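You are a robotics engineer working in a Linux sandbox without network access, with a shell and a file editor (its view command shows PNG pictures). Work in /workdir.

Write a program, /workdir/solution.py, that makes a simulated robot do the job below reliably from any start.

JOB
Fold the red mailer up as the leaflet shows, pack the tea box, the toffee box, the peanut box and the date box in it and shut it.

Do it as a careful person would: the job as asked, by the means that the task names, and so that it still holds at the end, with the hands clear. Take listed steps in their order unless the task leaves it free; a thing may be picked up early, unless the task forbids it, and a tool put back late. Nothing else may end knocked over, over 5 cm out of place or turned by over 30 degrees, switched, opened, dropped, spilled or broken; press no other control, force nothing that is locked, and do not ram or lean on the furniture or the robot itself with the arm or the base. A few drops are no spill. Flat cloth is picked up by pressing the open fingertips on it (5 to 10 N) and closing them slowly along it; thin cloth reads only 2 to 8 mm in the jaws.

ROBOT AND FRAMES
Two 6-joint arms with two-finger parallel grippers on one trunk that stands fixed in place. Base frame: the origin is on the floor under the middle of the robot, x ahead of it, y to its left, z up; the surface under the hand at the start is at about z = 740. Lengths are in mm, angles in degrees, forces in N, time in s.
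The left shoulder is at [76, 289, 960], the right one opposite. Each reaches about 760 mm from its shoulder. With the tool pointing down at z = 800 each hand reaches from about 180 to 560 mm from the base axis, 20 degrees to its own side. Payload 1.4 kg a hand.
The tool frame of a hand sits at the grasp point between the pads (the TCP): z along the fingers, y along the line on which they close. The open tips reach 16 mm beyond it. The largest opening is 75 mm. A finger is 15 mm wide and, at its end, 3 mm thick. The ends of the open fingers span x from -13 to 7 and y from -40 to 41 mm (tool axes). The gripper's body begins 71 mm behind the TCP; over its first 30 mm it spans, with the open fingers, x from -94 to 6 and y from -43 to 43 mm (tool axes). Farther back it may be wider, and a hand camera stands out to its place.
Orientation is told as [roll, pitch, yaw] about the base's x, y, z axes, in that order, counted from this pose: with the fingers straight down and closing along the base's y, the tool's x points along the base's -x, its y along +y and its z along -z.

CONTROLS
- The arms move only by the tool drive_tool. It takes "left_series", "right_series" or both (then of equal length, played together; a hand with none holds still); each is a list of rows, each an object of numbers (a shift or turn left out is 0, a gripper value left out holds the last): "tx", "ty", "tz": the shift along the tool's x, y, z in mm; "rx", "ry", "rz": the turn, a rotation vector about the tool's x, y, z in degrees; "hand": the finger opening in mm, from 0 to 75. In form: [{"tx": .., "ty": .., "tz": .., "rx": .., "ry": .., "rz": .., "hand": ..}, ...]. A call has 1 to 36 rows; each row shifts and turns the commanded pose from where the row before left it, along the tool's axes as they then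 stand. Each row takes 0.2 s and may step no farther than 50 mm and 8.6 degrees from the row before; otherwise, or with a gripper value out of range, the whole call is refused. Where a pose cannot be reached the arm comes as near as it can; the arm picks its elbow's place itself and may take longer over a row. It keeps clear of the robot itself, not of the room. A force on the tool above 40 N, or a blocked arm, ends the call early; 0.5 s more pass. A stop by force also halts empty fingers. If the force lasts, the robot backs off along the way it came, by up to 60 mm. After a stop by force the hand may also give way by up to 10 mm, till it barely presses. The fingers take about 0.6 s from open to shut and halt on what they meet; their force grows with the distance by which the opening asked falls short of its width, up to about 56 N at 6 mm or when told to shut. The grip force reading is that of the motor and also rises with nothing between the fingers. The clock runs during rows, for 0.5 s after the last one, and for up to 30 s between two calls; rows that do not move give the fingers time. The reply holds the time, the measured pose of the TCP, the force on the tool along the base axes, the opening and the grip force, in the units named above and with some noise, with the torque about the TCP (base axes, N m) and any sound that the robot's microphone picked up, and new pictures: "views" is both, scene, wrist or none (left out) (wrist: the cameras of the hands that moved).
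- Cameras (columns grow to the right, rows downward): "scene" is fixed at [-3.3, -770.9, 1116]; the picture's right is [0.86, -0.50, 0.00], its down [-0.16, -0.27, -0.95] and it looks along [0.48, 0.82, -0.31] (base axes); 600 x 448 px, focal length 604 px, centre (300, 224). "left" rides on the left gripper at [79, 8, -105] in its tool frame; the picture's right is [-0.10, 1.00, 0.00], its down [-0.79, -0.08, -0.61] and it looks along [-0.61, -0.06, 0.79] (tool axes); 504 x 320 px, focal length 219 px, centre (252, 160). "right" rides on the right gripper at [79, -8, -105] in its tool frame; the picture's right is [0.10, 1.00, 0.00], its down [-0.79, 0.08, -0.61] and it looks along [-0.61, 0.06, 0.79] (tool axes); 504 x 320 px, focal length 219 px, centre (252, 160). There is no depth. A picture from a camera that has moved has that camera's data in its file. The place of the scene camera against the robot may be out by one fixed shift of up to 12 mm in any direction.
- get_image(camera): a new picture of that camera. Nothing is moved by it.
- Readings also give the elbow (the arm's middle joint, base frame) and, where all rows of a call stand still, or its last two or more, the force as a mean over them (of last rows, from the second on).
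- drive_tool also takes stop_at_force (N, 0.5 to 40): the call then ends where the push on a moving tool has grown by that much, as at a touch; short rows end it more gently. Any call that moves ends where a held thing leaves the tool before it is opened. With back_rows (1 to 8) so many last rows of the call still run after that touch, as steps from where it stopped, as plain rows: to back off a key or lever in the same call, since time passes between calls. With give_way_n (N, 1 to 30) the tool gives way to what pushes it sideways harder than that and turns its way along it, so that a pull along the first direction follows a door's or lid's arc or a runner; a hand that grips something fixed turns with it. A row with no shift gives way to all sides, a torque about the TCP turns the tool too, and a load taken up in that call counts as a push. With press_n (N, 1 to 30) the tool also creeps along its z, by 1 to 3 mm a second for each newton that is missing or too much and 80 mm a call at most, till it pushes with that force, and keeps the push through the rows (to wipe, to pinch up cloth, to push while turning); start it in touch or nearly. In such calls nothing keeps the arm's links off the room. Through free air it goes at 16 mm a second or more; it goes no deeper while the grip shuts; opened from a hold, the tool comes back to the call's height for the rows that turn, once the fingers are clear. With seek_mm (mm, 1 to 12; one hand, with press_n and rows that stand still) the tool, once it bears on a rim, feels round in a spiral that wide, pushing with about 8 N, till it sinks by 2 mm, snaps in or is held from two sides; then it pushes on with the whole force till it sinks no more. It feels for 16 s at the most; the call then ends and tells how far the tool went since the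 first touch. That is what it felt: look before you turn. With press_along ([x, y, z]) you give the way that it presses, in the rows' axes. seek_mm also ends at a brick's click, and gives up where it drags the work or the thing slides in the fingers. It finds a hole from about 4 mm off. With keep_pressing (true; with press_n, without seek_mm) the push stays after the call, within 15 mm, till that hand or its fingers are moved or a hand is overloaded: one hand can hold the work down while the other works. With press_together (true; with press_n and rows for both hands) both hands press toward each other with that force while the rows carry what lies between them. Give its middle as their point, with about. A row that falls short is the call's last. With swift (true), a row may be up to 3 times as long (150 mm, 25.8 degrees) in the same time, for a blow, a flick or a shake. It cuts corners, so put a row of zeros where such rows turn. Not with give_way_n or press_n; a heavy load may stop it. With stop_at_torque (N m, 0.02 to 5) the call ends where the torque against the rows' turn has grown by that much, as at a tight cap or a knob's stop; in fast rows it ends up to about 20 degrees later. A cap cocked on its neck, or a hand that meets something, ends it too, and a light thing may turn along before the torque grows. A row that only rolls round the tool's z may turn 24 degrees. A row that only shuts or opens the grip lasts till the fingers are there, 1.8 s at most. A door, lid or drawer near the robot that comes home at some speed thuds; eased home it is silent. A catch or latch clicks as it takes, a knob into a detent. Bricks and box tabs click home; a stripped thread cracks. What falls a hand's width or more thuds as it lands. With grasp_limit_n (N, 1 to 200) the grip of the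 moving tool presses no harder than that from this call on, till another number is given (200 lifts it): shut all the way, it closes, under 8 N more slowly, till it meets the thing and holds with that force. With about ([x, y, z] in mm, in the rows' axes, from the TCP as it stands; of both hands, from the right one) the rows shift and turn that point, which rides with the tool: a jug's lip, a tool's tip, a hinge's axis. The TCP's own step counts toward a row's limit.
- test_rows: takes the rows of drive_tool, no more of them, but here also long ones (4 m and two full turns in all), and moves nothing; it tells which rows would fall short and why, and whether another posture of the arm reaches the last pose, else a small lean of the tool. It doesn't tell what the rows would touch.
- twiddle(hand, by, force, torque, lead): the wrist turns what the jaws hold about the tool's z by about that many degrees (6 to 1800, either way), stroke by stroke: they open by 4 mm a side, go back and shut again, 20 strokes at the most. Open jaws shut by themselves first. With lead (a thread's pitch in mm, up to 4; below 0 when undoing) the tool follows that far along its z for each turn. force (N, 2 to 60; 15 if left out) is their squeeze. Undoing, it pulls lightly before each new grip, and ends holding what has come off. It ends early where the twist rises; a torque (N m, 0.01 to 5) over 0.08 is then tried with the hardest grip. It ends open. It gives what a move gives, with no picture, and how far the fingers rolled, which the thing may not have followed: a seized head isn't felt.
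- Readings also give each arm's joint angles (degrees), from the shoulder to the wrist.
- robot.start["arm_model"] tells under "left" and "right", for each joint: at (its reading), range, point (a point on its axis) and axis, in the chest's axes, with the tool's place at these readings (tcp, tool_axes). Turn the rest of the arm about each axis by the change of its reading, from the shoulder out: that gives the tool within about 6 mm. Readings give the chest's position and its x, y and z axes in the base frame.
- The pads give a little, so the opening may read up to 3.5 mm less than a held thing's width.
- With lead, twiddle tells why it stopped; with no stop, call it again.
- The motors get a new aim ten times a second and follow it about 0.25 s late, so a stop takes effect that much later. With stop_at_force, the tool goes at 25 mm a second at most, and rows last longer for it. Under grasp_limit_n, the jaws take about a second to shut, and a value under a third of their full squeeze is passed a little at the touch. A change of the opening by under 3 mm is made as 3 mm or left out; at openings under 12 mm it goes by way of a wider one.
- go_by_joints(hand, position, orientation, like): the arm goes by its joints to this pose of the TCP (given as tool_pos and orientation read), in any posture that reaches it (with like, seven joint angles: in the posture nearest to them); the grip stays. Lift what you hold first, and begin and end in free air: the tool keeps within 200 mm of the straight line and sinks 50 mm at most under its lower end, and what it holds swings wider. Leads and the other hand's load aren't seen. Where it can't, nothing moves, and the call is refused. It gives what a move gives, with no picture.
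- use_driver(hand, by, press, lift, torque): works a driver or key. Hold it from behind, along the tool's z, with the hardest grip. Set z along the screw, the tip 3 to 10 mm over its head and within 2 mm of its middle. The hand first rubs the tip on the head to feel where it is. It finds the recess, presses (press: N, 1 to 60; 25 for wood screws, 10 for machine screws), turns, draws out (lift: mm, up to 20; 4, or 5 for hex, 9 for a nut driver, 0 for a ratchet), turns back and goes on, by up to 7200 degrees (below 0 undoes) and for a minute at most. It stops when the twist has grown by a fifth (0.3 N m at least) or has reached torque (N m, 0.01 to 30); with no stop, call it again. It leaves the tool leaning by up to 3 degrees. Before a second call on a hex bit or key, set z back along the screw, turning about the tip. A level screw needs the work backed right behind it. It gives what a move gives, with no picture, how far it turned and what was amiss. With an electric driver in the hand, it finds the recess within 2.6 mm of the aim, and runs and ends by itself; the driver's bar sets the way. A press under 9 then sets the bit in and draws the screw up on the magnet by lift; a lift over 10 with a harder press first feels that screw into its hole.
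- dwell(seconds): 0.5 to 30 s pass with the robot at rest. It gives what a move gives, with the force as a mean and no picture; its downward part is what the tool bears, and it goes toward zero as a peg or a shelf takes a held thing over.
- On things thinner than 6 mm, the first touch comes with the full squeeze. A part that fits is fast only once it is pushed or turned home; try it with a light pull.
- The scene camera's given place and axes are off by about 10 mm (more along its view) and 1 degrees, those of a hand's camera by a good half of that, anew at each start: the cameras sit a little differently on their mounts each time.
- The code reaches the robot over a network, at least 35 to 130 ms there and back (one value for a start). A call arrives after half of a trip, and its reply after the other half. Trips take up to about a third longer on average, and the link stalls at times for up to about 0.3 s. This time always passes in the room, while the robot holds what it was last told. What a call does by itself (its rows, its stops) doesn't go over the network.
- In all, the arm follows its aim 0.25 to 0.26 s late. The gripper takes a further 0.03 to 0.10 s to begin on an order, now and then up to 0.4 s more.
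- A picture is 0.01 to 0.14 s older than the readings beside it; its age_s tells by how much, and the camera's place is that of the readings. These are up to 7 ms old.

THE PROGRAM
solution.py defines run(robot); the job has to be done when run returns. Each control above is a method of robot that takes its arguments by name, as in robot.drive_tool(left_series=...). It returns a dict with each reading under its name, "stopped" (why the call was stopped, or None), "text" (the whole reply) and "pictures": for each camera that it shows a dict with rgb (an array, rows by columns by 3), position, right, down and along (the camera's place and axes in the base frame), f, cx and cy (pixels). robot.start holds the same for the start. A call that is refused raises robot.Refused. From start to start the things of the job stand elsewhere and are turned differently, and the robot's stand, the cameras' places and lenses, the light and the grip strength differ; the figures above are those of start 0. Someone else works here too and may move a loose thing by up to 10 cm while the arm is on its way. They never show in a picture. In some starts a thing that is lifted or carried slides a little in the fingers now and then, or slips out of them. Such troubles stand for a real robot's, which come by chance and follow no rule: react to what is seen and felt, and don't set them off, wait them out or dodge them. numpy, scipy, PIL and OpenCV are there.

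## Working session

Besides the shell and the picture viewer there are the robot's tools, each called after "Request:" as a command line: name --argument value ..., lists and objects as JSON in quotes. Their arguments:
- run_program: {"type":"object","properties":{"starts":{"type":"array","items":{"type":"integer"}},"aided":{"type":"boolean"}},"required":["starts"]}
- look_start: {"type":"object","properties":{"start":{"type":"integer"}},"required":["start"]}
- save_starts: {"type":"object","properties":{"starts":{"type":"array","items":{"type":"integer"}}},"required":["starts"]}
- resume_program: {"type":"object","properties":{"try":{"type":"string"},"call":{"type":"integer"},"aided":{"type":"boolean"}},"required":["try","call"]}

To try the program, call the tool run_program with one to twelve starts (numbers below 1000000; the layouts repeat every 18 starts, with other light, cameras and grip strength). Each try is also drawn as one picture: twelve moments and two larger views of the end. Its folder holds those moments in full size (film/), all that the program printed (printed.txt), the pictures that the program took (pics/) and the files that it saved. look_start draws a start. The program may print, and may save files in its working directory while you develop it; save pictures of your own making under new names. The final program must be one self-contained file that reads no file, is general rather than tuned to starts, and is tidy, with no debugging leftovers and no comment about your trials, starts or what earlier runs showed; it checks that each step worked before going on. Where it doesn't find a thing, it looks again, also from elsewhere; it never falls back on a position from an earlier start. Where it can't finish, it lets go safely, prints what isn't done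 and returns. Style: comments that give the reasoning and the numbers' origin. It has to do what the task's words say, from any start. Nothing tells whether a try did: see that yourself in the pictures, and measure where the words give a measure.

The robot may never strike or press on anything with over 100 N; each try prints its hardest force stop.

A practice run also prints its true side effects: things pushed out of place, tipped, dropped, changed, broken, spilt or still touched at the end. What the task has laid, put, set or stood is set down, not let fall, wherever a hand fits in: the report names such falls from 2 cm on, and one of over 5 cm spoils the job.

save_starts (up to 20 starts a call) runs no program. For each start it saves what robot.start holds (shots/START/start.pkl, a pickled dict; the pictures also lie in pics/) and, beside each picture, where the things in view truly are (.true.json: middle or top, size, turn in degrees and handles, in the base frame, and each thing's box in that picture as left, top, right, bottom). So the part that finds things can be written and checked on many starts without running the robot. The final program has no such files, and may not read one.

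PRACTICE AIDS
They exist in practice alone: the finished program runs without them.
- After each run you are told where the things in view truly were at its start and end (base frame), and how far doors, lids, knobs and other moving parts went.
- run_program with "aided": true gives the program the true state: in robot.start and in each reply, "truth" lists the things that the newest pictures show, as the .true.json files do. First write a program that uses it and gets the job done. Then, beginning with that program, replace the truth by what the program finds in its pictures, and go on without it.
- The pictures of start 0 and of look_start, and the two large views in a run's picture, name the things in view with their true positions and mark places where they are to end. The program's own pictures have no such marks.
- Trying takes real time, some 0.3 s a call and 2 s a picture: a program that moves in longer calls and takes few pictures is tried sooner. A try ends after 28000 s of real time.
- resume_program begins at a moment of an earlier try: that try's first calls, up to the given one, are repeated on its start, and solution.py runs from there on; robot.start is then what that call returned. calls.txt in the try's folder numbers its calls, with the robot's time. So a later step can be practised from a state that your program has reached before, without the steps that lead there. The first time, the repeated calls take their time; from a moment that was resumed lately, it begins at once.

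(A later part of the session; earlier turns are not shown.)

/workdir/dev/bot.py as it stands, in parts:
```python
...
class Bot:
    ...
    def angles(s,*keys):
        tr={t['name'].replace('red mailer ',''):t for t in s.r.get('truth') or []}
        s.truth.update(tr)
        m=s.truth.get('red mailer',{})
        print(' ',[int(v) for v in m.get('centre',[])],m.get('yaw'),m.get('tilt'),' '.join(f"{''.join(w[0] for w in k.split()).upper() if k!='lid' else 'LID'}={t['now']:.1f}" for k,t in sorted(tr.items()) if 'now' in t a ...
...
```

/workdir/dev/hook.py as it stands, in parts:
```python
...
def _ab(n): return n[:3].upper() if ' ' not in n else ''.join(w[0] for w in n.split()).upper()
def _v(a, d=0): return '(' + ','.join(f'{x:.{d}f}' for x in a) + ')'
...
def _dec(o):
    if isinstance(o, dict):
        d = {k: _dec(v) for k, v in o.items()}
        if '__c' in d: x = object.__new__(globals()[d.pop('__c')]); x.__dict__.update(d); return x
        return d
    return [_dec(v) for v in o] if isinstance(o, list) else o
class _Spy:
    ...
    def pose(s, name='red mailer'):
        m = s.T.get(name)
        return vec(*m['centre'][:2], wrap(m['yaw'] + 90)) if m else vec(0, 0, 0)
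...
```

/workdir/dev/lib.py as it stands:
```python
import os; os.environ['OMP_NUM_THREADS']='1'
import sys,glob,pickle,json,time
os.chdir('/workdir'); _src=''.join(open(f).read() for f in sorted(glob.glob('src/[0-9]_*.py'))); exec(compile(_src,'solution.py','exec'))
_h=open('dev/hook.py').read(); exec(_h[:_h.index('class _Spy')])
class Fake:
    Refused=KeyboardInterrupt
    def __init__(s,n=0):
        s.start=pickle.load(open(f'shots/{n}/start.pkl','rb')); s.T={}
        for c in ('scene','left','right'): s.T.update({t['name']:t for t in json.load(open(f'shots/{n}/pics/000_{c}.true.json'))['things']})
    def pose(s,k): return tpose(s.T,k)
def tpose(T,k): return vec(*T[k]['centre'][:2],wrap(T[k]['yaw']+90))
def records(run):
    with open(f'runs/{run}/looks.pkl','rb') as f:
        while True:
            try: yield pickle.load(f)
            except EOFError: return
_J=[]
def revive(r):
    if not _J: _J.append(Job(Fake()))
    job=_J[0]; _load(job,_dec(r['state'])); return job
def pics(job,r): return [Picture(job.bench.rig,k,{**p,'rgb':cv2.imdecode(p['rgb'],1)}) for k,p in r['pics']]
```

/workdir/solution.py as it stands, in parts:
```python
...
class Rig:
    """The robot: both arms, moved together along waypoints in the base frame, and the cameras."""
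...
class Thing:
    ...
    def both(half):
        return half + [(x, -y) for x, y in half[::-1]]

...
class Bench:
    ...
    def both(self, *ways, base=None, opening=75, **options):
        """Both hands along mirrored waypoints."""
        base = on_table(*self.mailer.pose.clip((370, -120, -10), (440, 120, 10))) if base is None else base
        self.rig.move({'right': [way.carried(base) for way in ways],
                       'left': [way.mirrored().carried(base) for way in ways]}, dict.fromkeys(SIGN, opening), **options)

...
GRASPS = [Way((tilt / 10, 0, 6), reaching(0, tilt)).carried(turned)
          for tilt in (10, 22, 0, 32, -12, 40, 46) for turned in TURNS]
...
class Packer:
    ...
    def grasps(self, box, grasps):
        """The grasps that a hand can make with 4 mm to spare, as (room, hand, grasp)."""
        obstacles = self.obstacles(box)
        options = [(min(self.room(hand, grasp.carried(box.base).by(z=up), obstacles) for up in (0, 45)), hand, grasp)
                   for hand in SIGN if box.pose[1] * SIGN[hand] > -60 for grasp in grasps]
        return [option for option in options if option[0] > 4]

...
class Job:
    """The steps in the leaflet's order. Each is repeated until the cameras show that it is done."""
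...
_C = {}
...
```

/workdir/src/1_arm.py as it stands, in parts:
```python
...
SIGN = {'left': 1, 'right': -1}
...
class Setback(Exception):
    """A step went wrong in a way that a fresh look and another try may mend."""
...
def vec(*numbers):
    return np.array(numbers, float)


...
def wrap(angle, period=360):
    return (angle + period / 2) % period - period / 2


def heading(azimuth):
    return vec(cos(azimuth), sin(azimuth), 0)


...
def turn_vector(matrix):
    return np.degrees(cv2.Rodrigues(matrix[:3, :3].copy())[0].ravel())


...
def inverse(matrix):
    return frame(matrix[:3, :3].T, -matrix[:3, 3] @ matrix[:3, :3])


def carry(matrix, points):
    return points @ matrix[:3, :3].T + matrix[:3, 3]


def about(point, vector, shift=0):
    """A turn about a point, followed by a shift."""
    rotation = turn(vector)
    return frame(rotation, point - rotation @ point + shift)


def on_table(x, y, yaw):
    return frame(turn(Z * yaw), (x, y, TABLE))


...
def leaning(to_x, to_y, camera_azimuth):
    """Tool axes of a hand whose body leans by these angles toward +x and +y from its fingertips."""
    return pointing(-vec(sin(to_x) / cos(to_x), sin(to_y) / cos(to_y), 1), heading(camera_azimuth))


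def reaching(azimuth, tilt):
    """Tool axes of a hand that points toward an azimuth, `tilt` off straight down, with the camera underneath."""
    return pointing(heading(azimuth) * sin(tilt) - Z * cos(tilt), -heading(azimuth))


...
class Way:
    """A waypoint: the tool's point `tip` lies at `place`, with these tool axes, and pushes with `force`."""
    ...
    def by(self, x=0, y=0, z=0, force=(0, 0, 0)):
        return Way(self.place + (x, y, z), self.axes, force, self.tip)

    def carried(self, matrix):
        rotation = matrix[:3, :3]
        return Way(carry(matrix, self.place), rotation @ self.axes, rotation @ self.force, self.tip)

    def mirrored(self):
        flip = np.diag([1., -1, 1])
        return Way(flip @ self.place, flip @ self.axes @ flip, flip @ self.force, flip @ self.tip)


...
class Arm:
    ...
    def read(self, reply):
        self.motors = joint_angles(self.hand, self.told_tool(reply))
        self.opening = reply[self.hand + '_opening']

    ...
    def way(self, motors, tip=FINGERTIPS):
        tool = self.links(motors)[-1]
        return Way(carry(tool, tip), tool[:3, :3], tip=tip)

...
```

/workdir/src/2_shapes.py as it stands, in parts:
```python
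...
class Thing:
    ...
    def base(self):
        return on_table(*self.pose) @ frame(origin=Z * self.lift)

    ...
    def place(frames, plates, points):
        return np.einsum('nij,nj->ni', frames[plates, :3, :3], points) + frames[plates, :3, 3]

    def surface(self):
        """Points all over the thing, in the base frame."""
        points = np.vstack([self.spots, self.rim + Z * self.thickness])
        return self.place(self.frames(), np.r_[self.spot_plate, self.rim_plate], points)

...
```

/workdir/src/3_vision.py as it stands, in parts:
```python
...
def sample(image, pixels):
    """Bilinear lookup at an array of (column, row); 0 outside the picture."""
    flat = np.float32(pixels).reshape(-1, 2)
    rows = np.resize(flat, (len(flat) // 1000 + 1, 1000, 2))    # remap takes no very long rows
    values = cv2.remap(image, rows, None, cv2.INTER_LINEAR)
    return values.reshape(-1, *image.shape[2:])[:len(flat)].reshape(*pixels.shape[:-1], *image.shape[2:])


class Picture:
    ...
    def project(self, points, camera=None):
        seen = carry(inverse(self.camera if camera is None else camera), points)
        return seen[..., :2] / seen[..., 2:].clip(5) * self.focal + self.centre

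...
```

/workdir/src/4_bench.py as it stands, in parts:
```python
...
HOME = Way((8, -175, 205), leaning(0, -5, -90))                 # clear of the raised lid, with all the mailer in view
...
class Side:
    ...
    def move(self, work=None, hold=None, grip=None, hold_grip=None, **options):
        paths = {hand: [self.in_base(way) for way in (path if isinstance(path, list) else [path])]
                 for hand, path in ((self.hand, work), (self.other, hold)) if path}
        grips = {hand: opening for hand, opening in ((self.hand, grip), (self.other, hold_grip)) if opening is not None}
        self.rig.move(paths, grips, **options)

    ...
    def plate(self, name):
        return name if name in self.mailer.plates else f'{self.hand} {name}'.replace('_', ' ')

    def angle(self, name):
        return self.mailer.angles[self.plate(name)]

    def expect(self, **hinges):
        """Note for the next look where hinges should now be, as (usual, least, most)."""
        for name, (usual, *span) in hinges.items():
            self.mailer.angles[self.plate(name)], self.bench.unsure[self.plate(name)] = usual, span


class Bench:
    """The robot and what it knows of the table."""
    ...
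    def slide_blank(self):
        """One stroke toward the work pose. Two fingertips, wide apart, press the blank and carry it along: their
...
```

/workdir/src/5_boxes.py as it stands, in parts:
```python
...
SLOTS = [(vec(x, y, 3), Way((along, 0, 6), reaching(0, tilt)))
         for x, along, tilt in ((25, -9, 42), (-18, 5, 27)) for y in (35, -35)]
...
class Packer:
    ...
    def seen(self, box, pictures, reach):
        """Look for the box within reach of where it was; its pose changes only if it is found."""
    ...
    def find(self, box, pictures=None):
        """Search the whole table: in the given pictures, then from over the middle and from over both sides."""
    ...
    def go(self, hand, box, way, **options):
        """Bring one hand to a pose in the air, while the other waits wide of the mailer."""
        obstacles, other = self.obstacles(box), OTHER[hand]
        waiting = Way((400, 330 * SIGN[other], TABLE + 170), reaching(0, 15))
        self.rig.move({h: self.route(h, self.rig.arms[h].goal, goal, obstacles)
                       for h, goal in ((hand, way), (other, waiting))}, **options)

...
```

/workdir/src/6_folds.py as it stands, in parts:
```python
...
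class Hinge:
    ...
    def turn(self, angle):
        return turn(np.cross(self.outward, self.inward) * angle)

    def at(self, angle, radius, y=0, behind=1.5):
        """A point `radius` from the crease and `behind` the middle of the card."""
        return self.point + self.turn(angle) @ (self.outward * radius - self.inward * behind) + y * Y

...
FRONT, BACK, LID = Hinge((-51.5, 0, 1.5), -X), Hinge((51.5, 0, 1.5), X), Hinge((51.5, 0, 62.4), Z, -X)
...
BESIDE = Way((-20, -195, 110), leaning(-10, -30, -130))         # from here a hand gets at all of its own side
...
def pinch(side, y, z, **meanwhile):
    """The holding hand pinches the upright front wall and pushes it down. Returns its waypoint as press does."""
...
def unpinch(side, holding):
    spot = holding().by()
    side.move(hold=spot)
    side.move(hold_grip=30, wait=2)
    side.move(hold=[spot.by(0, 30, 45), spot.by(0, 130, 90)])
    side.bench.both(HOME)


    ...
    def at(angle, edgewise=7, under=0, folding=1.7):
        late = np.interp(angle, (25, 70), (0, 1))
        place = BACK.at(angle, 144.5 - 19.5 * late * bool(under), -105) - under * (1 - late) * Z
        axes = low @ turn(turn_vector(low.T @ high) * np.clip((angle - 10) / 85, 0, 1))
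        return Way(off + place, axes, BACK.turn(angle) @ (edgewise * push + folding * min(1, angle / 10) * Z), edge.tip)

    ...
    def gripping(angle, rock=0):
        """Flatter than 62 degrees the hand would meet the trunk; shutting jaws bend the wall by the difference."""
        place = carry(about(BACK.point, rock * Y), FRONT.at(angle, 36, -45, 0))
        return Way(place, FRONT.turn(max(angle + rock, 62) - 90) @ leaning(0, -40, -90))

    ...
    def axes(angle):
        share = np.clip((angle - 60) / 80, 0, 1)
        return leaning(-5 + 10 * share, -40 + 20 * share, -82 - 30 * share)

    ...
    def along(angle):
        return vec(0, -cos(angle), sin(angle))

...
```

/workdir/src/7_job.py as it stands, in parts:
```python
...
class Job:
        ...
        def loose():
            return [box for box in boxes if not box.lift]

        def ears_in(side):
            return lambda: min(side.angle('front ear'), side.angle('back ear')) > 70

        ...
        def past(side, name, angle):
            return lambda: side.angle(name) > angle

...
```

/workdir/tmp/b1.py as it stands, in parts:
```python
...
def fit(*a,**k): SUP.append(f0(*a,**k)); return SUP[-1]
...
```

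```bash
cd /workdir; cp -r src tmp/src_054; ./ed <<'E'
@@ 1
from functools import lru_cache
==>
from functools import lru_cache
from itertools import cycle
@@ 2
    colour: (hue, its tolerance, least saturation), measured
==>
    colour: (hue, its tolerance, least and most saturation), measured
@@ 2
        spots = [(*point, thickness / 2, index) for
==>
        spots = [(*point, thickness - 1.5, index) for
@@ 2
(3, 8, .42))
==>
(3, 8, .42, 1))
@@ 2
BOX_COLOURS = {'tea box': (126, 32, .08), 'toffee box': (348, 9, .1), 'peanut box': (41, 9, .24), 'date box': (310, 24, .08)}
==>
BOX_COLOURS = {'tea box': (126, 32, .08, 1), 'toffee box': (347, 10, .1, .56), 'peanut box': (41, 9, .24, 1),
               'date box': (310, 24, .08, 1)}
@@ 3
            hue, tolerance, least = colour
==>
            hue, tolerance, least, most = colour
@@ 3
            mask = (abs(wrap(hues - hue)) < tolerance) & (saturation > least) & (saturation * value > .025)
==>
            mask = ((abs(wrap(hues - hue)) < tolerance) & (saturation > least) & (saturation <= most)
                    & (saturation * value > .025))
@@ 4
WORK_POSE = vec(410, 0, 0) 
==>
WORK_POSE = vec(405, 0, 0) 
@@ 4
            self.support = fit(mailer, pictures, (6, 3, 2))
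            if self.support > .55:
==>
            free = [3 * (name.split()[-1] not in ('ridge', 'inner', 'ear') or name in self.unsure) for name in angles]
            self.support = fit(mailer, pictures, (6, 3, 2), hinges=free)   # those three hardly show in the outline
            if self.support > .55:
@@ 4
    def survey(self, views):
==>
    def confirm(self):
        """Just before touching the mailer: bare table where it should be means that someone has moved it."""
        spots, bare, in_view = self.mailer.surface()[:len(self.mailer.spots)], 0, 20
        for picture in self.rig.pictures('left', 'right'):
            pixels = picture.project(spots)
            bare += sample(picture.clear * (picture.hsv[..., 1] < .2), pixels).sum()
            in_view += sample(picture.clear, pixels).sum()
        self.bare = bare / in_view
        if bare > .1 * in_view:
            raise Setback('the mailer has been moved')

    def survey(self, views):
@@ 5
        support, box.pose = max([(.4, before)] + fits, key=lambda result: result[0])
...
        return support > .4
==>
        support, box.pose = max([(0, before)] + fits, key=lambda result: result[0])
        found = support > (.2 if self.in_tray(box) else .4)     # in the tray's shade only a box's top has its colour
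        box.pose = box.pose if found else before
        box.lift = 3 * self.in_tray(box)
        return found

    def place_in_tray(self, box):
        return carry(inverse(self.mailer.base), box.base[:3, 3])

    def in_tray(self, box):
        return all(abs(self.place_in_tray(box)[:2]) < (50, 86)) and self.mailer.angles['right outer'] > 45

    def packed(self, box):
        """Whether the box lies in the tray, clear of where the lid's wings and tuck go down and of the other row."""
        corners = carry(inverse(self.mailer.base) @ box.base, box.outlines[0])
        return self.in_tray(box) and corners[:, 0].min() > -45 and abs(corners[:, 1]).max() < 78 and np.ptp(corners[:, 0]) < 52
@@ 5
        self.rig.move({hand: [way.by(z=30), way.by(z=4), way.by(z=-7)]}, mm=12)     # till the tips feel the table
        height = arm.way(arm.motors).place[2] - way.place[2]
        if height > 7:
==>
        self.rig.move({hand: [way.by(z=30), way.by(z=8)]}, mm=12)
        for aim in (2, -1, -4, -7):                             # till the table holds the tips back
            self.rig.move({hand: [way.by(z=aim)]})
            height = arm.way(arm.motors).place[2] - way.place[2]
            if height > aim + 2.5:
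                break
        if height > 7:
@@ 5
        self.go(hand, box, grasp.carried(box.base).by(z=45), grips={hand: 75})
        if not self.seen(box, self.rig.pictures(hand), 24):
==>
        over_walls = 55 * self.in_tray(box)
        self.go(hand, box, grasp.carried(box.base).by(z=45 + over_walls), grips={hand: 75})
        if not over_walls and not self.seen(box, self.rig.pictures(hand), 24):
@@ 5
        self.rig.move({hand: [way.by(z=30)]}, mm=15)
==>
        self.rig.move({hand: [way.by(z=30 + over_walls)]}, mm=15)
        if over_walls:
            self.rig.move({hand: [way.by(-15, self.mailer.pose[1] - way.place[1] + 190 * SIGN[hand], 85)]}, mm=25)
@@ 5
        taken = [carry(inverse(self.mailer.base), other.base[:3, 3]) for other in self.boxes if other.lift]
        free = [slot for slot in SLOTS if all(np.linalg.norm(slot[0] - place) > 22 for place in taken)]
==>
        taken = [self.place_in_tray(other) for other in self.boxes if other.lift and other is not box]
        free = [slot for slot in SLOTS if all(np.linalg.norm(slot[0] - place) > 21 for place in taken)]
@@ 5
        if not self.seen(box, self.bench.look(), 30):
==>
        if not self.seen(box, self.bench.look()[1:], 30):       # only the hands' cameras see into the tray
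@@ 6
    side.move(hold=[spot.by(z=100), spot.by(z=40), spot.by(z=10)], hold_grip=opening, **meanwhile)
==>
    side.move(hold=[spot.by(z=100), spot.by(z=40), spot.by(z=10)], hold_grip=opening, **meanwhile)
    side.bench.confirm()
@@ 6
hold_grip=36, **meanwhile)
==>
hold_grip=36, **meanwhile)
    side.bench.confirm()
@@ 6
def lift_back(side):
==>
def bring_back(side):
    """Slide the mailer to the work pose: by its front wall once that stands."""
    if side.angle('front') < 70:
        return side.bench.slide_blank()
    holding = pinch(side, 36, 36)
    side.move(hold=holding().by())
    side.bench.moved_to(WORK_POSE)
    side.move(hold=holding().by(z=1), mm=8, degrees=3)
    unpinch(side, holding)


def lift_back(side):
@@ 6
    low, high = turn(6 * heading(70.4)) @ reaching(70.4, 42), reaching(90, 45)
    edge = Way((196, -105, 0), low, tip=(7, -25 * np.sign(low[:, 1] @ inward), 16))
==>
    low, high = turn(11 * heading(70.4)) @ reaching(70.4, 43), reaching(90, 45)     # the idle finger is 11 mm higher
    edge = Way((196, -105, 0), low, tip=(7, -30 * np.sign(low[:, 1] @ inward), 16))
@@ 6
short.by(z=30)], grip=50)
==>
short.by(z=30)], grip=60)
@@ 6
    side.mailer.pose = WORK_POSE
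    side.move([gripping(62 - back, back), gripping(45, 22), gripping(64, 5)], mm=12)
==>
    side.bench.moved_to(WORK_POSE)                              # at first nearer, so that the lid rises clear of the leaflet
    side.move([gripping(62 - back, back).by(-22), gripping(45, 22).by(-18), gripping(64, 5).by(-6)], mm=12)
@@ 6
    side.move([at(angle) for angle in (0, 20, 40, 60, 80, 100, 120, 135, 150)], mm=7)
==>
    side.move([at(angle) for angle in np.linspace(0, 150 if front else 166, 10)], mm=7)     # the back wall gives more
@@ 6
    gap = at(0, 5, 15, 57, 0, 0, -45, 16, -20)
...
        side.move(at(90, ridge, inner, radius, opening, folding, lean, pull=pull), grip=opening, mm=6, grasp_limit_n=20)
==>
    def roll(*stages):
        for ridge, inner, radius, opening, folding, lean, pull in stages:
            side.move(at(90, ridge, inner, radius, opening, folding, lean, pull=pull), grip=opening, mm=6, grasp_limit_n=20)

    spot = (36, 36) if side.mailer.angles[side.other + ' outer'] > 45 else (46, 34)
    if side.angle('outer') < 25 or side.angle('inner') < 25:
        gap = at(0, 5, 15, 57, 0, 0, -45, 16, -20)
        holding = pinch(side, *spot, work=[BESIDE.by(y=-30), gap.by(0, -30, 30)], grip=0)
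        tilted = holding().by().carried(about(93 * Y, -6 * X, 5 * Z))
        side.move([gap.by(0, -30, 15), gap.by(0, -28)], [holding().by(), tilted], mm=10)
        side.move(gap.by(0, 5), mm=15)
        side.move(gap.by(0, 3, force=Y), [holding().by(), holding()], mm=8)
        side.expect(outer=(45, 0, 70))
        side.move([at(10, 8, 20, 57, 0, 1, -45, 16, -20), at(25, 10, 26, 50, 0, 1, -42, 16, -22),
                   at(45, 12, 28, 30, 0, 1.2, -30, 0, -26), at(70, 12, 28, 18, 0, 1.5, -18, 0, -30),
                   at(90, 12, 28, 14, 0, 2, -8)], mm=11)
        side.move(at(91, 16, 30, 14, 46, 2), grip=46, wait=3)   # the other finger goes outside the outer wall
        roll((30, 35, 22, 46, 3, -3, 1.5), (50, 38, 22, 46, 3, -3, 2), (70, 40, 22, 46, 3, -3, 2), (90, 40, 22, 46, 3, -3, 3))
    else:                                                       # curled from an earlier go: take it between the jaws
        ways = [at(angle, 70, 40, 30, 40, 2, max(angle - 103, -50)) for angle in np.linspace(side.angle('outer') - 4, 90, 4)]
        short = ways[0].by(*(-35 * ways[0].axes[:, 2]))
        holding = pinch(side, *spot, work=[BESIDE.by(y=-30), short], grip=40)
        side.move(ways, mm=6)
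        roll((90, 40, 26, 34, 3, -6, 3))
    side.expect(outer=(52, 20, 75), ridge=(45, 30, 60), inner=(55, 30, 70))         # if it should spring open again
    roll((100, 47, 26, 40, 3, 0, 3), (97, 60, 36, 34, 2, 3, 3), (96, 65, 46, 32, 1.8, 5, 3), (96, 65, 42, 32, 1.8, 5, -1))
@@ 6
    for lean in (9, 13, 17):                                    # rocking the shut jaws shears the inner wall down
        side.move(at(90, 70, 110, 42, 10, 0, lean, pull=8), wait=2)
==>
    for lean in (9, 13, 17, 21):                                # rocking the shut jaws shears the inner wall down
        if lean < 20 or side.rig.clicks == clicks:
            side.move(at(90, 70, 110, 42, 10, 0, lean, pull=8), wait=2)
@@ 6
    side.move([shut.by(-35, -8, 60)], mm=20)
...
        raise Setback(f"the {side.hand} wall's tab didn't click")
==>
    if side.rig.clicks > clicks:
        side.expect(outer=(90, 0, 93), ridge=(84, 84, 84), inner=(96, 96, 96))
        side.mailer.angles.update({'front': 90, 'back': 89, side.plate('front ear'): 90, side.plate('back ear'): 90})
    side.move([shut.by(-35, -8, 60)], mm=20)
    side.move(Way((-40, -190, 120), leaning(-20, -20, -150)), grasp_limit_n=25)
    unpinch(side, holding)
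@@ 6
    start, outside = at(0, 0, behind=20), Way((0, -220, 150), leaning(-5, -40, -90))
...
    side.move(at(70, 62, 3), grip=62, wait=3)
==>
    start, outside = at(0, 62, behind=24), Way((0, -220, 150), leaning(-5, -40, -90))
    holding = pinch(side, 36, 36, work=[outside, start.by(0, -60, 10), start], grip=62)
    side.move([at(angle, 62, 3.5) for angle in (0, 12, 25, 40, 55)] + [at(70, 62, 3)], mm=6)
@@ 6
    start = at(side.angle('lid') + side.angle('back') - 90, side.angle('tuck'), 0, 60)
...
        side.move(at(lid, None, lid - 20, 38, (-.3, 0, np.interp(lid, (20, 50), (-4.5, -3.2)))), mm=6)
==>
    now = side.angle('lid') + side.angle('back') - 90
    ahead = np.clip(now - 4, 0, 44)                             # after an earlier go the lid leans forward
    leaned, start = about(LID.point, -ahead * Y), at(now - ahead, side.angle('tuck'), -ahead / 5, 60)
    path = [way.carried(leaned) for way in (start.by(0, -130, 25), start.by(6, -70, 20), start.by(6, 0, 16), start)]
    side.move(path[:-1], HOME.by(y=-40).mirrored(), grip=60)
    side.bench.confirm()
    side.move(path[-1])
    side.expect(lid=(30, -10, 94), tuck=(60, 30, 110))          # if it should spring open again
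    for lid, tuck, tilt, opening, force in ((6, 65, 0, 60, (0, 0, -4)), (8, 85, 0, 60, (.3, 0, -4)),
                                            (8, 102, -5, 56, (.7, 0, -4.5)), (10, 120, -10, 50, (1, 0, -4.5))):
        side.move(at(lid, tuck, tilt - ahead / 5, opening, force).carried(leaned), grip=opening, mm=6, grasp_limit_n=20)
    side.move(at(12, None, -8, 38, -4.5 * Z).carried(leaned), grip=38, mm=4, wait=3)
    for lid in (22, 32, 42, 50, 56):
        if lid > 12 + ahead:
            side.move(at(lid, None, lid - 20, 38, (-.3, 0, np.interp(lid, (20, 50), (-4.5, -3.2)))), mm=6)
@@ 6
    side.mailer.angles['tuck'] = 90
    side.expect(lid=(90, -10, 94), tuck=(90, 30, 110))
==>
    side.expect(lid=(91, -11, 94), tuck=(88, 31, 100), left_wing=(91, 1, 94), right_wing=(91, 1, 94))
@@ 4
        return name if name in self.mailer.plates else f'{self.hand} {name}'.replace('_', ' ')
==>
        name = name.replace('_', ' ')
        return name if name in self.mailer.plates else f'{self.hand} {name}'
@@ 4
                self.unsure, moved = {}, mailer.base @ inverse(on_table(*pose))
...
                return pictures
==>
                self.unsure, found, mailer.pose = {}, mailer.pose, pose
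                self.moved_to(found)
                return pictures
@@ 4
    def look(self, *cameras):
==>
    def moved_to(self, pose):
        """Note the mailer's new pose; packed boxes go along."""
        motion, self.mailer.pose = on_table(*pose) @ inverse(self.mailer.base), pose
        for box in self.boxes:
            if box.lift:
                box.pose = np.r_[carry(motion, box.base[:3, 3])[:2], box.pose[2] + turn_vector(motion)[2]]

    def look(self):
@@ 4
        pictures = self.rig.pictures(*cameras)
        for reach
==>
        pictures = self.rig.pictures()
        for reach
@@ 7
    def in_place(self):
...
    def with_box(self, action, boxes):
==>
    def in_place(self, tolerance=(12, 20, 6)):
        return all(abs(wrap(self.mailer.pose - WORK_POSE, (9999, 9999, 360) * np.ones(3))) < tolerance)

    def fold(self, action, *sides):
        """A fold as a step: by these sides in turn, after bringing the mailer back if it has strayed."""
        turns = cycle(sides)

        def step():
            if not self.in_place((28, 45, 14)):
                bring_back(self.right)
                self.bench.look()
            action(next(turns))
            self.bench.look()

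        return step

    def with_box(self, action, boxes):
@@ 7
        box = min(boxes, key=lambda box: box.pose[0])
==>
        box = min(boxes, key=lambda box: (-box.lift, box.pose[0]))
@@ 7
        left, right, boxes = self.left, self.right, self.bench.boxes

        def fold(action, side):
            return lambda: (action(side), self.bench.look())
==>
        left, right, boxes, fold = self.left, self.right, self.bench.boxes, self.fold

        def slide():
            self.bench.slide_blank()
            self.bench.look()
@@ 7
if not box.lift]
==>
if not self.packer.packed(box)]
@@ 7
        def locked(side):
            return lambda: side.angle('outer') > 84 and side.angle('ridge') + side.angle('inner') > 165
==>
        def shut():
            return left.angle('lid') > 84 and min(left.angle('tuck'), left.angle('wing'), right.angle('wing')) > 72
@@ 7
            ('lay the blank straight', fold(Bench.slide_blank, self.bench), self.in_place, 8),
...
            ('shut the lid', fold(shut_lid, left), past(left, 'lid', 86), 1)]
==>
            ('lay the blank straight', slide, self.in_place, 9),
            ('calibrate the arms', self.calibrate, lambda: self.calibrated, 3),
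            ('lift the back wall', fold(lift_back, right, left), past(right, 'back', 30), 6),
            ('lift the front wall', fold(lift_front, right, left), past(right, 'front', 28), 4),
            ('stand the back wall up', fold(crease_back, right, left), past(right, 'back', 78), 4),
            ('stand the front wall up', fold(crease_front, right, left), past(right, 'front', 76), 4),
            ('fold the right ears in', fold(fold_ears, right), ears_in(right), 4),
            ('fold the left ears in', fold(fold_ears, left), ears_in(left), 4),
            ('roll and lock the left wall', fold(fold_side, left), past(left, 'outer', 80), 4),    # unlocked, it falls
            ('roll and lock the right wall', fold(fold_side, right), past(right, 'outer', 80), 4),  # back to about 50
            ('pack the four boxes', lambda: self.with_box(self.packer.pack, loose()), lambda: not loose(), 12),
            ('fold the tuck in', fold(crease_tuck, right, left), past(right, 'tuck', 35), 4),
            ('fold the right wing in', fold(crease_wing, right), past(right, 'wing', 80), 4),
            ('fold the left wing in', fold(crease_wing, left), past(left, 'wing', 80), 4),
            ('shut the lid', fold(shut_lid, left, right), shut, 3)]
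@@ 7
        return all(abs(wrap(self.mailer.pose - WORK_POSE, (9999, 9999, 360) * np.ones(3))) < tolerance)
==>
        x, y, yaw = self.mailer.pose - WORK_POSE
        return all(abs(vec(x, y, wrap(yaw))) < tolerance)
@@ 6
    side.expect(outer=(52, 20, 75), ridge
==>
    side.expect(outer=(52, 19, 91), ridge
E
cat dry; cat tmp/l1.py; cat tmp/b1.py
```

```text
#!/usr/bin/env python3
"""dry [layout..]: run the program on a perfect fake robot with stubbed vision; report near collisions"""
import os; os.environ['OMP_NUM_THREADS']='1'
import sys,glob,pickle,json,traceback,time
os.chdir('/workdir'); src=''.join(open(f).read() for f in sorted(glob.glob('src/[0-9]_*.py'))); exec(compile(src,'solution.py','exec'))
from scipy.spatial import cKDTree
QUICK='-q' in sys.argv
def where(): return [f'{f.name}:{f.lineno}' for f in traceback.extract_stack() if f.filename=='solution.py' and f.name not in ('move','call','both','go','press','<lambda>')][-1]
@lru_cache(None)
def hull(h,op):
    S=hand_solids(h,op); F=[np.vstack([ConvexHull(s).equations,np.c_[np.eye(3),-s.max(0)],np.c_[-np.eye(3),s.min(0)]]) for s in S]
    pts=np.vstack([np.linspace(a,b,4) for s in S for i,a in enumerate(s) for b in s[:i]])
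    return np.vstack(F),np.cumsum([0]+[len(f) for f in F[:-1]]),np.unique(pts.round(),axis=0)
class Fake:
    Refused=KeyboardInterrupt
    def __init__(s,n):
        s.start=pickle.load(open(f'shots/{n}/start.pkl','rb')); s.r=dict(s.start); s.t=0; s.T={}; s.n=0
        for c in ('scene','left','right'): s.T.update({t['name']:t for t in json.load(open(f'shots/{n}/pics/000_{c}.true.json'))['things']})
        s.M={h:Arm(h,s.start).told_tool(s.start) for h in SIGN}
    def pose(s,k): return vec(*s.T[k]['centre'][:2],wrap(s.T[k]['yaw']+90))
    def dwell(s,seconds): s.t+=seconds; return s.r
    def drive_tool(s,**kw):
        from scipy.spatial.transform import Rotation
        N=max(len(kw.get(h+'_series',[])) for h in SIGN); s.t+=.6+.2*N; s.n+=1; worst={}; b=JOB.bench; w=where(); fn=w.split(':')[0]
        mm=sys._getframe(2).f_locals.get('mm',0); P=b.mailer.surface(); own=np.r_[b.mailer.spot_plate,b.mailer.rim_plate]; BX=np.vstack([x.surface() for x in b.boxes])
        def note(k,v,lim):
            if v<lim: worst[k]=min(worst.get(k,(99,)),(round(v),i))
        for i in range(N):
            for h in SIGN:
                if h+'_series' in kw:
                    row=kw[h+'_series'][i]; s.M[h]=s.M[h]@frame(turn([row[k] for k in('rx','ry','rz')]),[row[k] for k in('tx','ty','tz')])
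                    if 'hand' in row: s.r[h+'_opening']=row['hand'] or (WIDTH if fn=='pick' else 7 if fn=='crease_wing' else 3)
            if QUICK and fn not in ('slide_blank','survey','pick','pack','set_aside','drag','put'): continue
            L={h:b.rig.arms[h].limbs(joint_angles(h,s.M[h])) for h in SIGN}; H={h:hull(h,round(s.r[h+'_opening'])) for h in SIGN}
            for h in SIGN:
                pl,cut,pts=H[h]; o=OTHER[h]; sd=lambda Q:np.maximum.reduceat(carry(inverse(s.M[h]),Q)@pl[:,:3].T+pl[:,3],cut,1)
                note('hands',sd(carry(s.M[o],H[o][2][::3])).min(),12); D=sd(L[o]); k=np.unravel_index(D.argmin(),D.shape); note(f'{h[0]}{k[1]}-arm{k[0]}',D.min()-34,10); note('arms',cKDTree(L[h]).query(L[o])[0].min()-76,12)
                W=carry(s.M[h],pts); note(h[0]+'plat',min(np.maximum(W[:,0]-140,W[:,2]-893).min(),np.maximum(L[h][12:,0]-178,L[h][12:,2]-931).min()),25)
                note(h[0]+'table',W[pts[:,2]<-20,2].min()-740,8)
                q=joint_angles(h,s.M[h]); m=np.minimum(q-JOINT_RANGE[0],JOINT_RANGE[1]-q); note(f'{h[0]}j{m.argmin()+1}',m.min(),3)
                if h+'_series' in kw:
                    D=sd(BX); note(h[0]+'-box',D[:,2 if mm<25 or fn in('pack','set_aside','pick','put') else 0:].min(),4)
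                    if mm>=25 and (N>5 or fn in('pack','put')):
                        D=sd(P); k=np.unravel_index(D.argmin(),D.shape); name=list(b.mailer.plates)[own[k[0]]]
                        if P[k[0],2]>746 or k[1]>1: note(f'{h[0]}{k[1]//2}-{name}',D.min(),4)
                        note(h[0]+'arm-card',cKDTree(P).query(L[h])[0].min()-36,4)
        for h in SIGN:
            s.r[h+'_tool_pos']=s.M[h][:3,3]+0; s.r[h+'_orientation']=Rotation.from_matrix(s.M[h][:3,:3]@np.diag([-1.,1,-1])).as_euler('xyz',degrees=True)
            low=carry(s.M[h],b.rig.arms[h].goal.tip)[2]
            if low<740: s.r[h+'_tool_pos'][2]+=740-low
        if worst: print('  ',w,N,*[f'{k}:{v}@{i}' for k,(v,i) in worst.items()])
        s.r['heard']='click'; return s.r
ARM_ERROR=ARM_ERROR*0; STIFFNESS=STIFFNESS*1e3
def survey(self,views):
    f=self.rig.robot; self.both(HOME)
    if not JOB.packer:
        self.mailer.pose=f.pose('red mailer')
        for b in self.boxes: b.pose=f.pose(b.name)
    m=carry(self.mailer.base,BLANK_MIDDLE); base=on_table(np.clip(m[0]-36,380,420),np.clip(m[1],-100,100),0)
    for v in [*views,HOME]: self.both(v,base=base)
Bench.survey=survey; Bench.look=lambda s,*a,**k:s.unsure.clear(); Packer.seen=lambda *a,**k:True; Packer.find=lambda *a:None; Rig.pictures=lambda *a:None
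pick0=Packer.pick
def pick(s,box,hand,grasp):
    global WIDTH; WIDTH=abs(grasp.axes[:2,1])@(36,60); print('   pick',box.name,box.pose.round(),hand,WIDTH.round(),np.degrees(np.arccos(-grasp.axes[2,2])).round(),where()); return pick0(s,box,hand,grasp)
Packer.pick=pick
drag0=Packer.nudge
def drag(s,box):
    print('   drag',box.name,box.pose.round()); drag0(s,box); box.pose=box.pose+np.r_[60*unit(vec(400,350*np.sign(box.pose[1]))-box.pose[:2]),0]
Packer.nudge=drag
a0=Job.achieve
def ach(self,what,*a):
    global JOB; JOB=self
    if not QUICK: print('==',what,round(F.t))
    a0(self,what,*a)
Job.achieve=ach
for n in [a for a in sys.argv[1:] if a[0]!='-'] or [17]:
    print('LAYOUT',n); F=Fake(n); run(F); print('time',round(F.t),'calls',F.n)
exec(open('/workdir/dev/lib.py').read())
import copy
def test(runs,show=True):
    tot=[]
    for run in runs:
        prev=None
        for r in records(run):
            if r['kind']!='look': continue
            un=list(r['state']['bench']['unsure'])
            for tag,src in (('ok',r),('undone',prev)):
                if not un or src is None: continue
                job=revive(r); b=job.bench; st=_dec(src['state'])
                for h,a in st['rig']['arms'].items(): b.rig.arms[h].__dict__.update(a.__dict__)
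                P=pics(job,src)[-3:]; b.rig.pictures=lambda *a:P
                try: b.look()
                except Setback: pass
                A=b.mailer.angles; d=[abs(A[k]-src['A'].get(k,0)) for k in un]; tot.append(min(max(d),30))
                if show and (max(d)>5 or b.support<.8): print(run,r['n'],tag,f's{b.support:.2f}',*[f'{_ab(k)}={A[k]:.0f}/{src["A"].get(k,0):.0f}{"" if src["age"].get(k,0)>src["n"]-4 else "?"}' for k in un])
            prev=r
    print('mean',np.mean(tot).round(1),len(tot))
test(sys.argv[1:])
exec(open('/workdir/dev/lib.py').read())
sys.path.insert(0,'dev'); from mont import mont
SUP=[]; f0=fit
def fit(*a,**k): SUP.append(f0(*a,**k)); return SUP[-1]
ALL=[]; ims=[]; seenk=set()
for run in sys.argv[1:]:
    g=0
    for r in records(run):
        if r['pics']: last=r['pics']
        if r['kind']!='seen': continue
        r['pics']=last
        job=revive(r); name,reach=r['args']; box=[b for b in job.bench.boxes if b.name==name][0]; P=pics(job,r)
        if reach<600: P=P[-1:]
        pk=job.packer or Packer(job.bench); ok=pk.seen(box,P,reach); t=tpose(r['T'],name)+job.bench.gauge; d=box.pose-t; d[2]=wrap(d[2],180)
        sup=max(SUP+[0]); SUP.clear(); ALL.append((sup,reach,*abs(d)))
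        if ok and abs(d).max()<6 and sup>.55: continue
        key=(run,name,reach,round(t[0]/30))
        if key in seenk: continue
        seenk.add(key); box.pose=t; c=carry(box.base,9*Z)
        p=max(P,key=lambda p:sample(p.clear,p.project(c[None]))[0]/np.linalg.norm(p.camera[:3,3]-c)*p.focal); u=p.project(c)
        px=grid(np.arange(-40,40,.5),np.arange(-50,50,.5))[:,::-1].reshape(160,200,2)+u
        im=sample(p.rgb.clip(0,255),px)[...,::-1].astype(np.uint8).copy(); ev=np.uint8(sample(p.evidence(box.colour),px)*127+128)
        cv2.putText(im,f'{run[9:]} {r["n"]} {name[:3]} {reach} {ok}',(2,12),0,.45,(0,255,255)); ims.append(np.vstack([im,np.dstack([ev]*3)])); print(run,r['n'],name,reach,ok,_v(d),p.name,u.round(),len(P),round(sup,2))
if ims: mont(ims[:18],'tmp/m.png',6)

A=np.array(ALL); np.set_printoptions(precision=2)
for m in (A[:,1]<50,A[:,1]>50): print(np.percentile(A[m],(5,50,95),axis=0))
```

```bash
cd /workdir; sed -i 's/^Bench.survey=survey; /Bench.confirm=lambda s:None; Bench.survey=survey; /' dry; sed -i 's/if reach<600: P=P\[-1:\]/if reach<600: P=P[-2:] if reach==30 else P[-1:]/' tmp/b1.py; (timeout 250 ./dry 17 > tmp/dry.txt 2>&1 &) ; timeout 200 python tmp/b1.py 054_start{18,21,24,26,29,30,33} 2>&1 | tail -30; cat tmp/dry.txt | cut -c1-150
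```

```text
054_start18 265 date box 30 True (-3,-1,-1) right [240. 134.] 2 0.3
054_start18 276 date box 660 True (-2,0,-3) scene [313. 249.] 3 0.32
054_start18 320 tea box 30 False (0,3,-0) left [247. 136.] 2 0
054_start18 331 tea box 660 False (90,-33,-1) scene [330. 280.] 3 0
054_start21 41 tea box 24 False (69,22,-3) left [290. -11.] 1 0
054_start24 17 date box 660 True (2,-7,1) right [ 44. 198.] 10 0.83
054_start24 309 date box 30 True (-2,0,-2) right [236. 135.] 2 0.39
054_start26 356 date box 30 True (2,-0,2) right [261. 134.] 2 0.52
054_start29 17 date box 660 True (2,-8,-2) scene [276. 225.] 10 0.91
054_start29 19 toffee box 24 True (-1,-10,-0) left [251.  95.] 1 1.0
054_start29 30 tea box 24 True (-6,-11,-0) left [252.  83.] 1 1.0
054_start30 17 toffee box 660 True (6,0,0) scene [179. 274.] 10 0.9
054_start33 17 date box 660 True (1,-8,-1) scene [226. 242.] 10 0.91
054_start33 263 peanut box 24 True (-1,5,-0) right [251.  95.] 1 0.54
054_start33 303 date box 24 True (8,-3,-1) right [264. 103.] 1 0.96
[[ 0.46 24.    0.14  0.13  0.11]
 [ 0.92 24.    1.43  1.34  0.54]
 [ 1.   30.    5.13  5.52  1.5 ]]
[[  0.42 660.     0.09   0.17   0.12]
 [  0.89 660.     2.06   1.56   0.53]
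 [  0.97 660.     5.86   7.68   2.05]]
LAYOUT 17
== find the mailer and the boxes 0
   find_commands:345 6 lj4:3@0
== make room 18
   pick date box [ 665. -302. -101.] right 36.0 32.0 set_aside:1096
== lay the blank straight 38
== calibrate the arms 49
== lift the back wall 69
   lift_back:1255 24 r8-arm22:8@15 r6-arm22:7@16
   lift_back:1258 9 r6-arm22:8@2
== lift the front wall 101
== stand the back wall up 125
== stand the front wall up 159
== fold the right ears in 189
== fold the left ears in 249
== roll and lock the left wall 309
== roll and lock the right wall 352
== pack the four boxes 395
   pick date box [ 400. -345.  180.] right 60.0 42.0 pack:1141
   put:1074 3 r4-right ridge:-4@0
   put:1075 4 r2-right ridge:1@0
Traceback (most recent call last):
  File "/workdir/./dry", line 77, in <module>
    print('LAYOUT',n); F=Fake(n); run(F); print('time',round(F.t),'calls',F.n)
                                  ~~~^^^
  File "solution.py", line 1650, in run
    A = self.mailer.angles; fresh = {k for k in A if spy.age.get(k, -9) > spy.n - 4}
        ^^^^^^^^^^^^^^^^^^
  File "/workdir/./dry", line 74, in ach
    a0(self,what,*a)
    ~~^^^^^^^^^^^^^^
  File "solution.py", line 1635, in achieve
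    J = np.array([np.cross(l[:3, :3] @ a, w.place - l[:3, 3]) for l, a in zip(arm.links(arm.motors), (-s * Z, Y, Y, Y, -s * X, -s * Z))])
        ^^^^^^^^
  File "solution.py", line 1624, in <lambda>
    return r
    
  File "solution.py", line 1582, in with_box
    b = job.bench
            ^^^^^
  File "solution.py", line 1155, in pack
TypeError: 'NoneType' object is not subscriptable
```

```bash
cd /workdir; ./ed <<'E'
@@ 5
(12, 12, 1)) > .4:
==>
(12, 12, 1)) > .1:
@@ 5
            box.pose = vec(480, 0, 0)
...
            box.pose = before
==>
            shots = self.rig.pictures() if view else pictures
            tray = [(self.mailer.pose, shots[1:], 48)] * (self.mailer.angles['right outer'] > 45)
            for box.pose, cameras, reach in tray + [(vec(480, 0, 0), shots, 660)]:
                if self.seen(box, cameras, reach):
                    return
            box.pose = before
@@ 5
            tray = [(self.mailer.pose, shots[1:], 48)] * (self.mailer.angles['right outer'] > 45)
==>
            tray = [(self.mailer.pose, shots[1:], 48)] if self.mailer.angles['right outer'] > 45 else []
@@ 5
        """Search the whole table: in
==>
        """Search tray and table: in
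@@ 5
            box.pose = before
        raise Setback(f"the {box.name} isn't in view")
==>
        box.pose = before
        box.lift = 3 * self.in_tray(box)
        raise Setback(f"the {box.name} isn't in view")
E
sed -i 's/Bench.look=lambda s,\*a,\*\*k:s.unsure.clear();/Bench.look=lambda s,*a,**k:s.unsure.clear() or [];/' dry; (timeout 250 ./dry 17 > tmp/dry.txt 2>&1 &)
cat > tmp/b3.py <<'E'
exec(open('/workdir/dev/lib.py').read())
for run in sys.argv[1:]:
    out=[]
    for r in records(run):
        if r['kind']=='look' and ('pack' in r['step']) and len(out)<16:
            job=revive(r); b=job.bench; a=b.rig.arms
            if min(x.goal.place[2] for x in a.values())<930: continue
            P=pics(job,r)[-3:]; b.rig.pictures=lambda *a:P; b.both=lambda *a:None
            for box in b.boxes:
                t=tpose(r['T'],box.name)+b.gauge
                try: job.packer.find(box); d=box.pose-t; d[2]=wrap(d[2],180); out.append(box.name[:3]+_v(d) if abs(d).max()>7 else 'P' if job.packer.packed(box) else 'T' if box.lift else '.')
                except Setback: out.append(box.name[:3]+'?'+_v(t))
    print(run,*out)
E
timeout 280 python tmp/b3.py 054_start{18,20,24,26,33};  sed -n '/== pack/,$p' tmp/dry.txt | grep -v "pick\|put" | cut -c1-150
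```

```text
054_start18 . . pea?(536,-382,-180) P . P pea?(536,-382,-180) P P P pea?(536,-382,-180) P P P P P
054_start20 tea(1,-12,2) tof(1,17,1) . . P P . . P P . . P P . .
054_start24 tea?(480,344,-179) P pea(-8,29,-3) dat(-5,18,1) tea?(480,344,-179) P pea(-10,23,8) P P P pea(-10,28,-12) P P P P P
054_start26 P tof(7,-12,-29) . . tea?(436,38,-178) tof?(479,346,179) P . T P P . P P P P
054_start33 P . pea(-1,27,-6) dat(-3,25,-5) tea(12,2,89) . P dat(-3,25,-5) tea(10,-3,90) P P dat(-3,25,-6) tea(2,14,-3) P P P
```

```bash
cd /workdir; cat > tmp/l2.py <<'E'
exec(open('/workdir/dev/lib.py').read())
for run in sys.argv[1:]:
    R=[r for r in records(run) if r['kind']=='look']
    for src in (R[-1],R[-2]):
        job=revive(R[-1]); b=job.bench; st=_dec(src['state'])
        for h,a in st['rig']['arms'].items(): b.rig.arms[h].__dict__.update(a.__dict__)
        for h in SIGN: b.mailer.angles.update({h+' ridge':84,h+' inner':96,h+' back ear':90,h+' front ear':90})
        job.left.expect(lid=(91, -11, 94), tuck=(88, 31, 100), left_wing=(91, 1, 94), right_wing=(91, 1, 94))
        P=pics(job,src)[-3:]; b.rig.pictures=lambda *a:P
        try: b.look()
        except Setback: pass
        print(run,round(b.support,2),{_ab(k):round(v) for k,v in b.mailer.angles.items() if 'ear' not in k})
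E
python tmp/l2.py 054_start18 054_start33
```

```text
054_start18 0.8 {'FRO': 92, 'BAC': 92, 'LID': 90, 'TUC': 87, 'LW': 91, 'LO': 89, 'LR': 83, 'LI': 96, 'RW': 91, 'RO': 90, 'RR': 83, 'RI': 96}
054_start18 0.86 {'FRO': 90, 'BAC': 90, 'LID': -3, 'TUC': 56, 'LW': 91, 'LO': 92, 'LR': 84, 'LI': 96, 'RW': 91, 'RO': 90, 'RR': 84, 'RI': 96}
054_start33 0.9 {'FRO': 94, 'BAC': 91, 'LID': 92, 'TUC': 87, 'LW': 91, 'LO': 91, 'LR': 83, 'LI': 96, 'RW': 91, 'RO': 91, 'RR': 84, 'RI': 96}
054_start33 0.88 {'FRO': 92, 'BAC': 88, 'LID': -1, 'TUC': 49, 'LW': 92, 'LO': 90, 'LR': 84, 'LI': 96, 'RW': 92, 'RO': 92, 'RR': 83, 'RI': 96}
```

```bash
cd /workdir; ./ed <<'E'
@@ 5
        """Search tray and table: in
...
                    return
==>
        """Search tray and table: in the given pictures, then twice from over the middle and over both sides."""
        before = box.pose
        for wide in ([None] if pictures else []) + [(0, -330, 210), (60, -420, 170)]:
            if wide:
                pictures = []
                for view in (HOME, Way(wide, leaning(-10, 0, 180))):
                    self.bench.both(view)
                    pictures += self.rig.pictures()
            tray = [(self.mailer.pose, pictures[1:3], 48)] if self.mailer.angles['right outer'] > 45 else []
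            for box.pose, shots, reach in tray + [(vec(480, 0, 0), pictures, 660)]:
                if self.seen(box, shots, reach):
                    return
@@ 5
abs(corners[:, 1]).max() < 78 and np.ptp(corners[:, 0]) < 52
==>
abs(corners[:, 1]).max() < 82 and np.ptp(corners[:, 0]) < 54
@@ 5
        return self.in_tray(box) and corners[:, 0].min() > -45 and abs(corners[:, 1]).max() < 82 and np.ptp(corners[:, 0]) < 54
==>
        tidy = corners[:, 0].min() > -48 and abs(corners[:, 1]).max() < 82 and np.ptp(corners[:, 0]) < 54
        return self.in_tray(box) and (tidy or not self.grasps(box, GRASPS))
@@ 5
clear of where the lid's wings and tuck go down and of the other row."""
==>
clear of the lid's wings and tuck and of the other row (or past mending)."""
@@ 5
        if not over_walls and not self.seen(box, self.rig.pictures(hand), 24):
==>
        if not over_walls and not self.seen(box, self.rig.pictures(hand), 36):
E
cat > dev/sab.py <<'E'
def _lay():
    if 'lay' not in _C:
        import json
        p = [t['centre'] for t in _C['spy'].start['truth'] if t['name'] == 'red mailer'][0]
        def d(n): return min([np.linalg.norm(np.subtract(t['centre'], p)) for c in ('scene', 'left', 'right') for t in json.load(open(f'/workdir/shots/{n}/pics/000_{c}.true.json'))['things'] if t['name'] == 'red mailer'] + [999])
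        _C['lay'] = min(range(18), key=d)
    return _C['lay']
def _once(k):
    if k in _C: return False
    _C[k] = 1; print('SAB', k); return True
_m1 = Rig.move
def _m2(self, paths=None, grips=None, *a, **kw):
    f = _sys._getframe(2); name, L, step = f.f_code.co_name, f.f_locals, _C.get('step', '')
    try: lay = _lay()
    except Exception: lay = -1
    if name == 'fold_side' and 'shut' in L and (lay, 'left' in step) in ((4, True), (5, False)):
        if _C.setdefault('fs', f) is f and (grips is None or grips.get(L['side'].hand) == 0) and kw.get('wait'):
            _once('no rocking'); return
    if name == 'shut_lid' and lay == 7 and L.get('lid') == 70 and _once('lid'): raise Setback('sabotage')
    if name == 'pack' and lay == 10 and 'gate' in L and _once('drop'):
        _m1(self, paths, grips, *a, **kw); return _m1(self, grips={L['hand']: 75}, wait=2)
    return _m1(self, paths, grips, *a, **kw)
_m2.__code__ = _m2.__code__.replace(co_name='_move')
Rig.move = _m2
_a1 = Job.achieve
def _a2(self, what, *a):
    if what == 'fold the right ears in' and _C.get('lay') == 9: WORK_POSE[1] = 70
    if what == 'fold the left ears in': WORK_POSE[1] = 0
    return _a1(self, what, *a)
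Job.achieve = _a2
_cf = Bench.confirm
def _cf2(self):
    try: _cf(self)
    finally: print(f'  . bare {self.bare:.3f}')
Bench.confirm = _cf2
E
sed -n '/== pack/,$p' tmp/dry.txt | grep -v "pick\|put" | cut -c1-150; ./mk x=dev/sab.py; python - <<'E'
import runpy
g=runpy.run_path('/workdir/solution.py'); print('ok')
E
python -m pyflakes solution.py 2>/dev/null | head
```

```text
== pack the four boxes 395
   pack:1150 13 r4-tuck:2@5
   pack:1150 13 l4-tuck:2@5
== fold the tuck in 512
== fold the right wing in 540
== fold the left wing in 569
== shut the lid 599
   shut_lid:1537 6 l1-tuck:-4@0 l0-tuck:3@2
The mailer is folded, packed and shut.
time 627 calls 295
ok
```

```bash
cd /workdir; sed -e "s/^    a0(self,what,\*a)/    if what=='fold the right ears in': WORK_POSE[1]=70\n    if what=='fold the left ears in': WORK_POSE[1]=0\n    if 'lock' in what: self.mailer.angles.update({what.split()[-2]+k:v for k,v in ((' outer',52),(' ridge',45),(' inner',55))})\n    if 'shut' in what: self.mailer.angles.update(lid=35,tuck=60)\n    self.mailer.pose=self.mailer.pose+0\n    a0(self,what,*a); self.mailer.pose=self.mailer.pose+0/" dry > tmp/dry2; timeout 280 python tmp/dry2 17 | sed -n '/right ears/,$p' | grep -v "pick\|put" | cut -c1-150 &
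cat > tmp/c4.py <<'E'
exec(open('/workdir/dev/lib.py').read())
for s in (18,33):
    out=[]
    for r in records(f'054_start{s}'):
        if r['kind']=='look':
            job=revive(r); b=job.bench; P=pics(job,r)[-2:]; b.rig.pictures=lambda *a:P; v=[]
            for d in (0,20):
                b.mailer.pose=b.mailer.pose+(d,0,0)
                try: b.confirm()
                except Setback: pass
                v.append(round(100*b.bare))
            out.append(f'{v[0]}/{v[1]}')
    print(s,*out)
E
python tmp/c4.py; wait
```

```text
18 5/11 2/9 4/8 2/13 11/7 1/10 1/11 1/12 3/21 0/10 8/22 0/10 7/17 1/12 7/22 0/12 2/22 4/15 1/17 4/24 15/28
33 9/6 4/8 2/11 6/6 4/10 9/8 2/9 1/9 4/13 5/18 1/9 7/25 0/9 7/17 1/11 4/21 0/10 5/21 4/12 6/15 5/17 12/27
== fold the right ears in 189
== fold the left ears in 263
== roll and lock the left wall 337
== roll and lock the right wall 371
== pack the four boxes 405
   pack:1153 13 r4-tuck:2@5
   pack:1153 13 l4-tuck:2@5
== fold the tuck in 523
== fold the right wing in 550
== fold the left wing in 580
== shut the lid 610
   shut_lid:1540 6 l1-tuck:-4@0 l0-tuck:3@2
The mailer is folded, packed and shut.
time 633 calls 296
```

```bash
cd /workdir; sed -i 's/if bare > .1 \* in_view:/if bare > .2 * in_view:                                 # some 30 mm or more/' src/4_bench.py; ./mk x=dev/sab.py
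```

```text
(no output)
```

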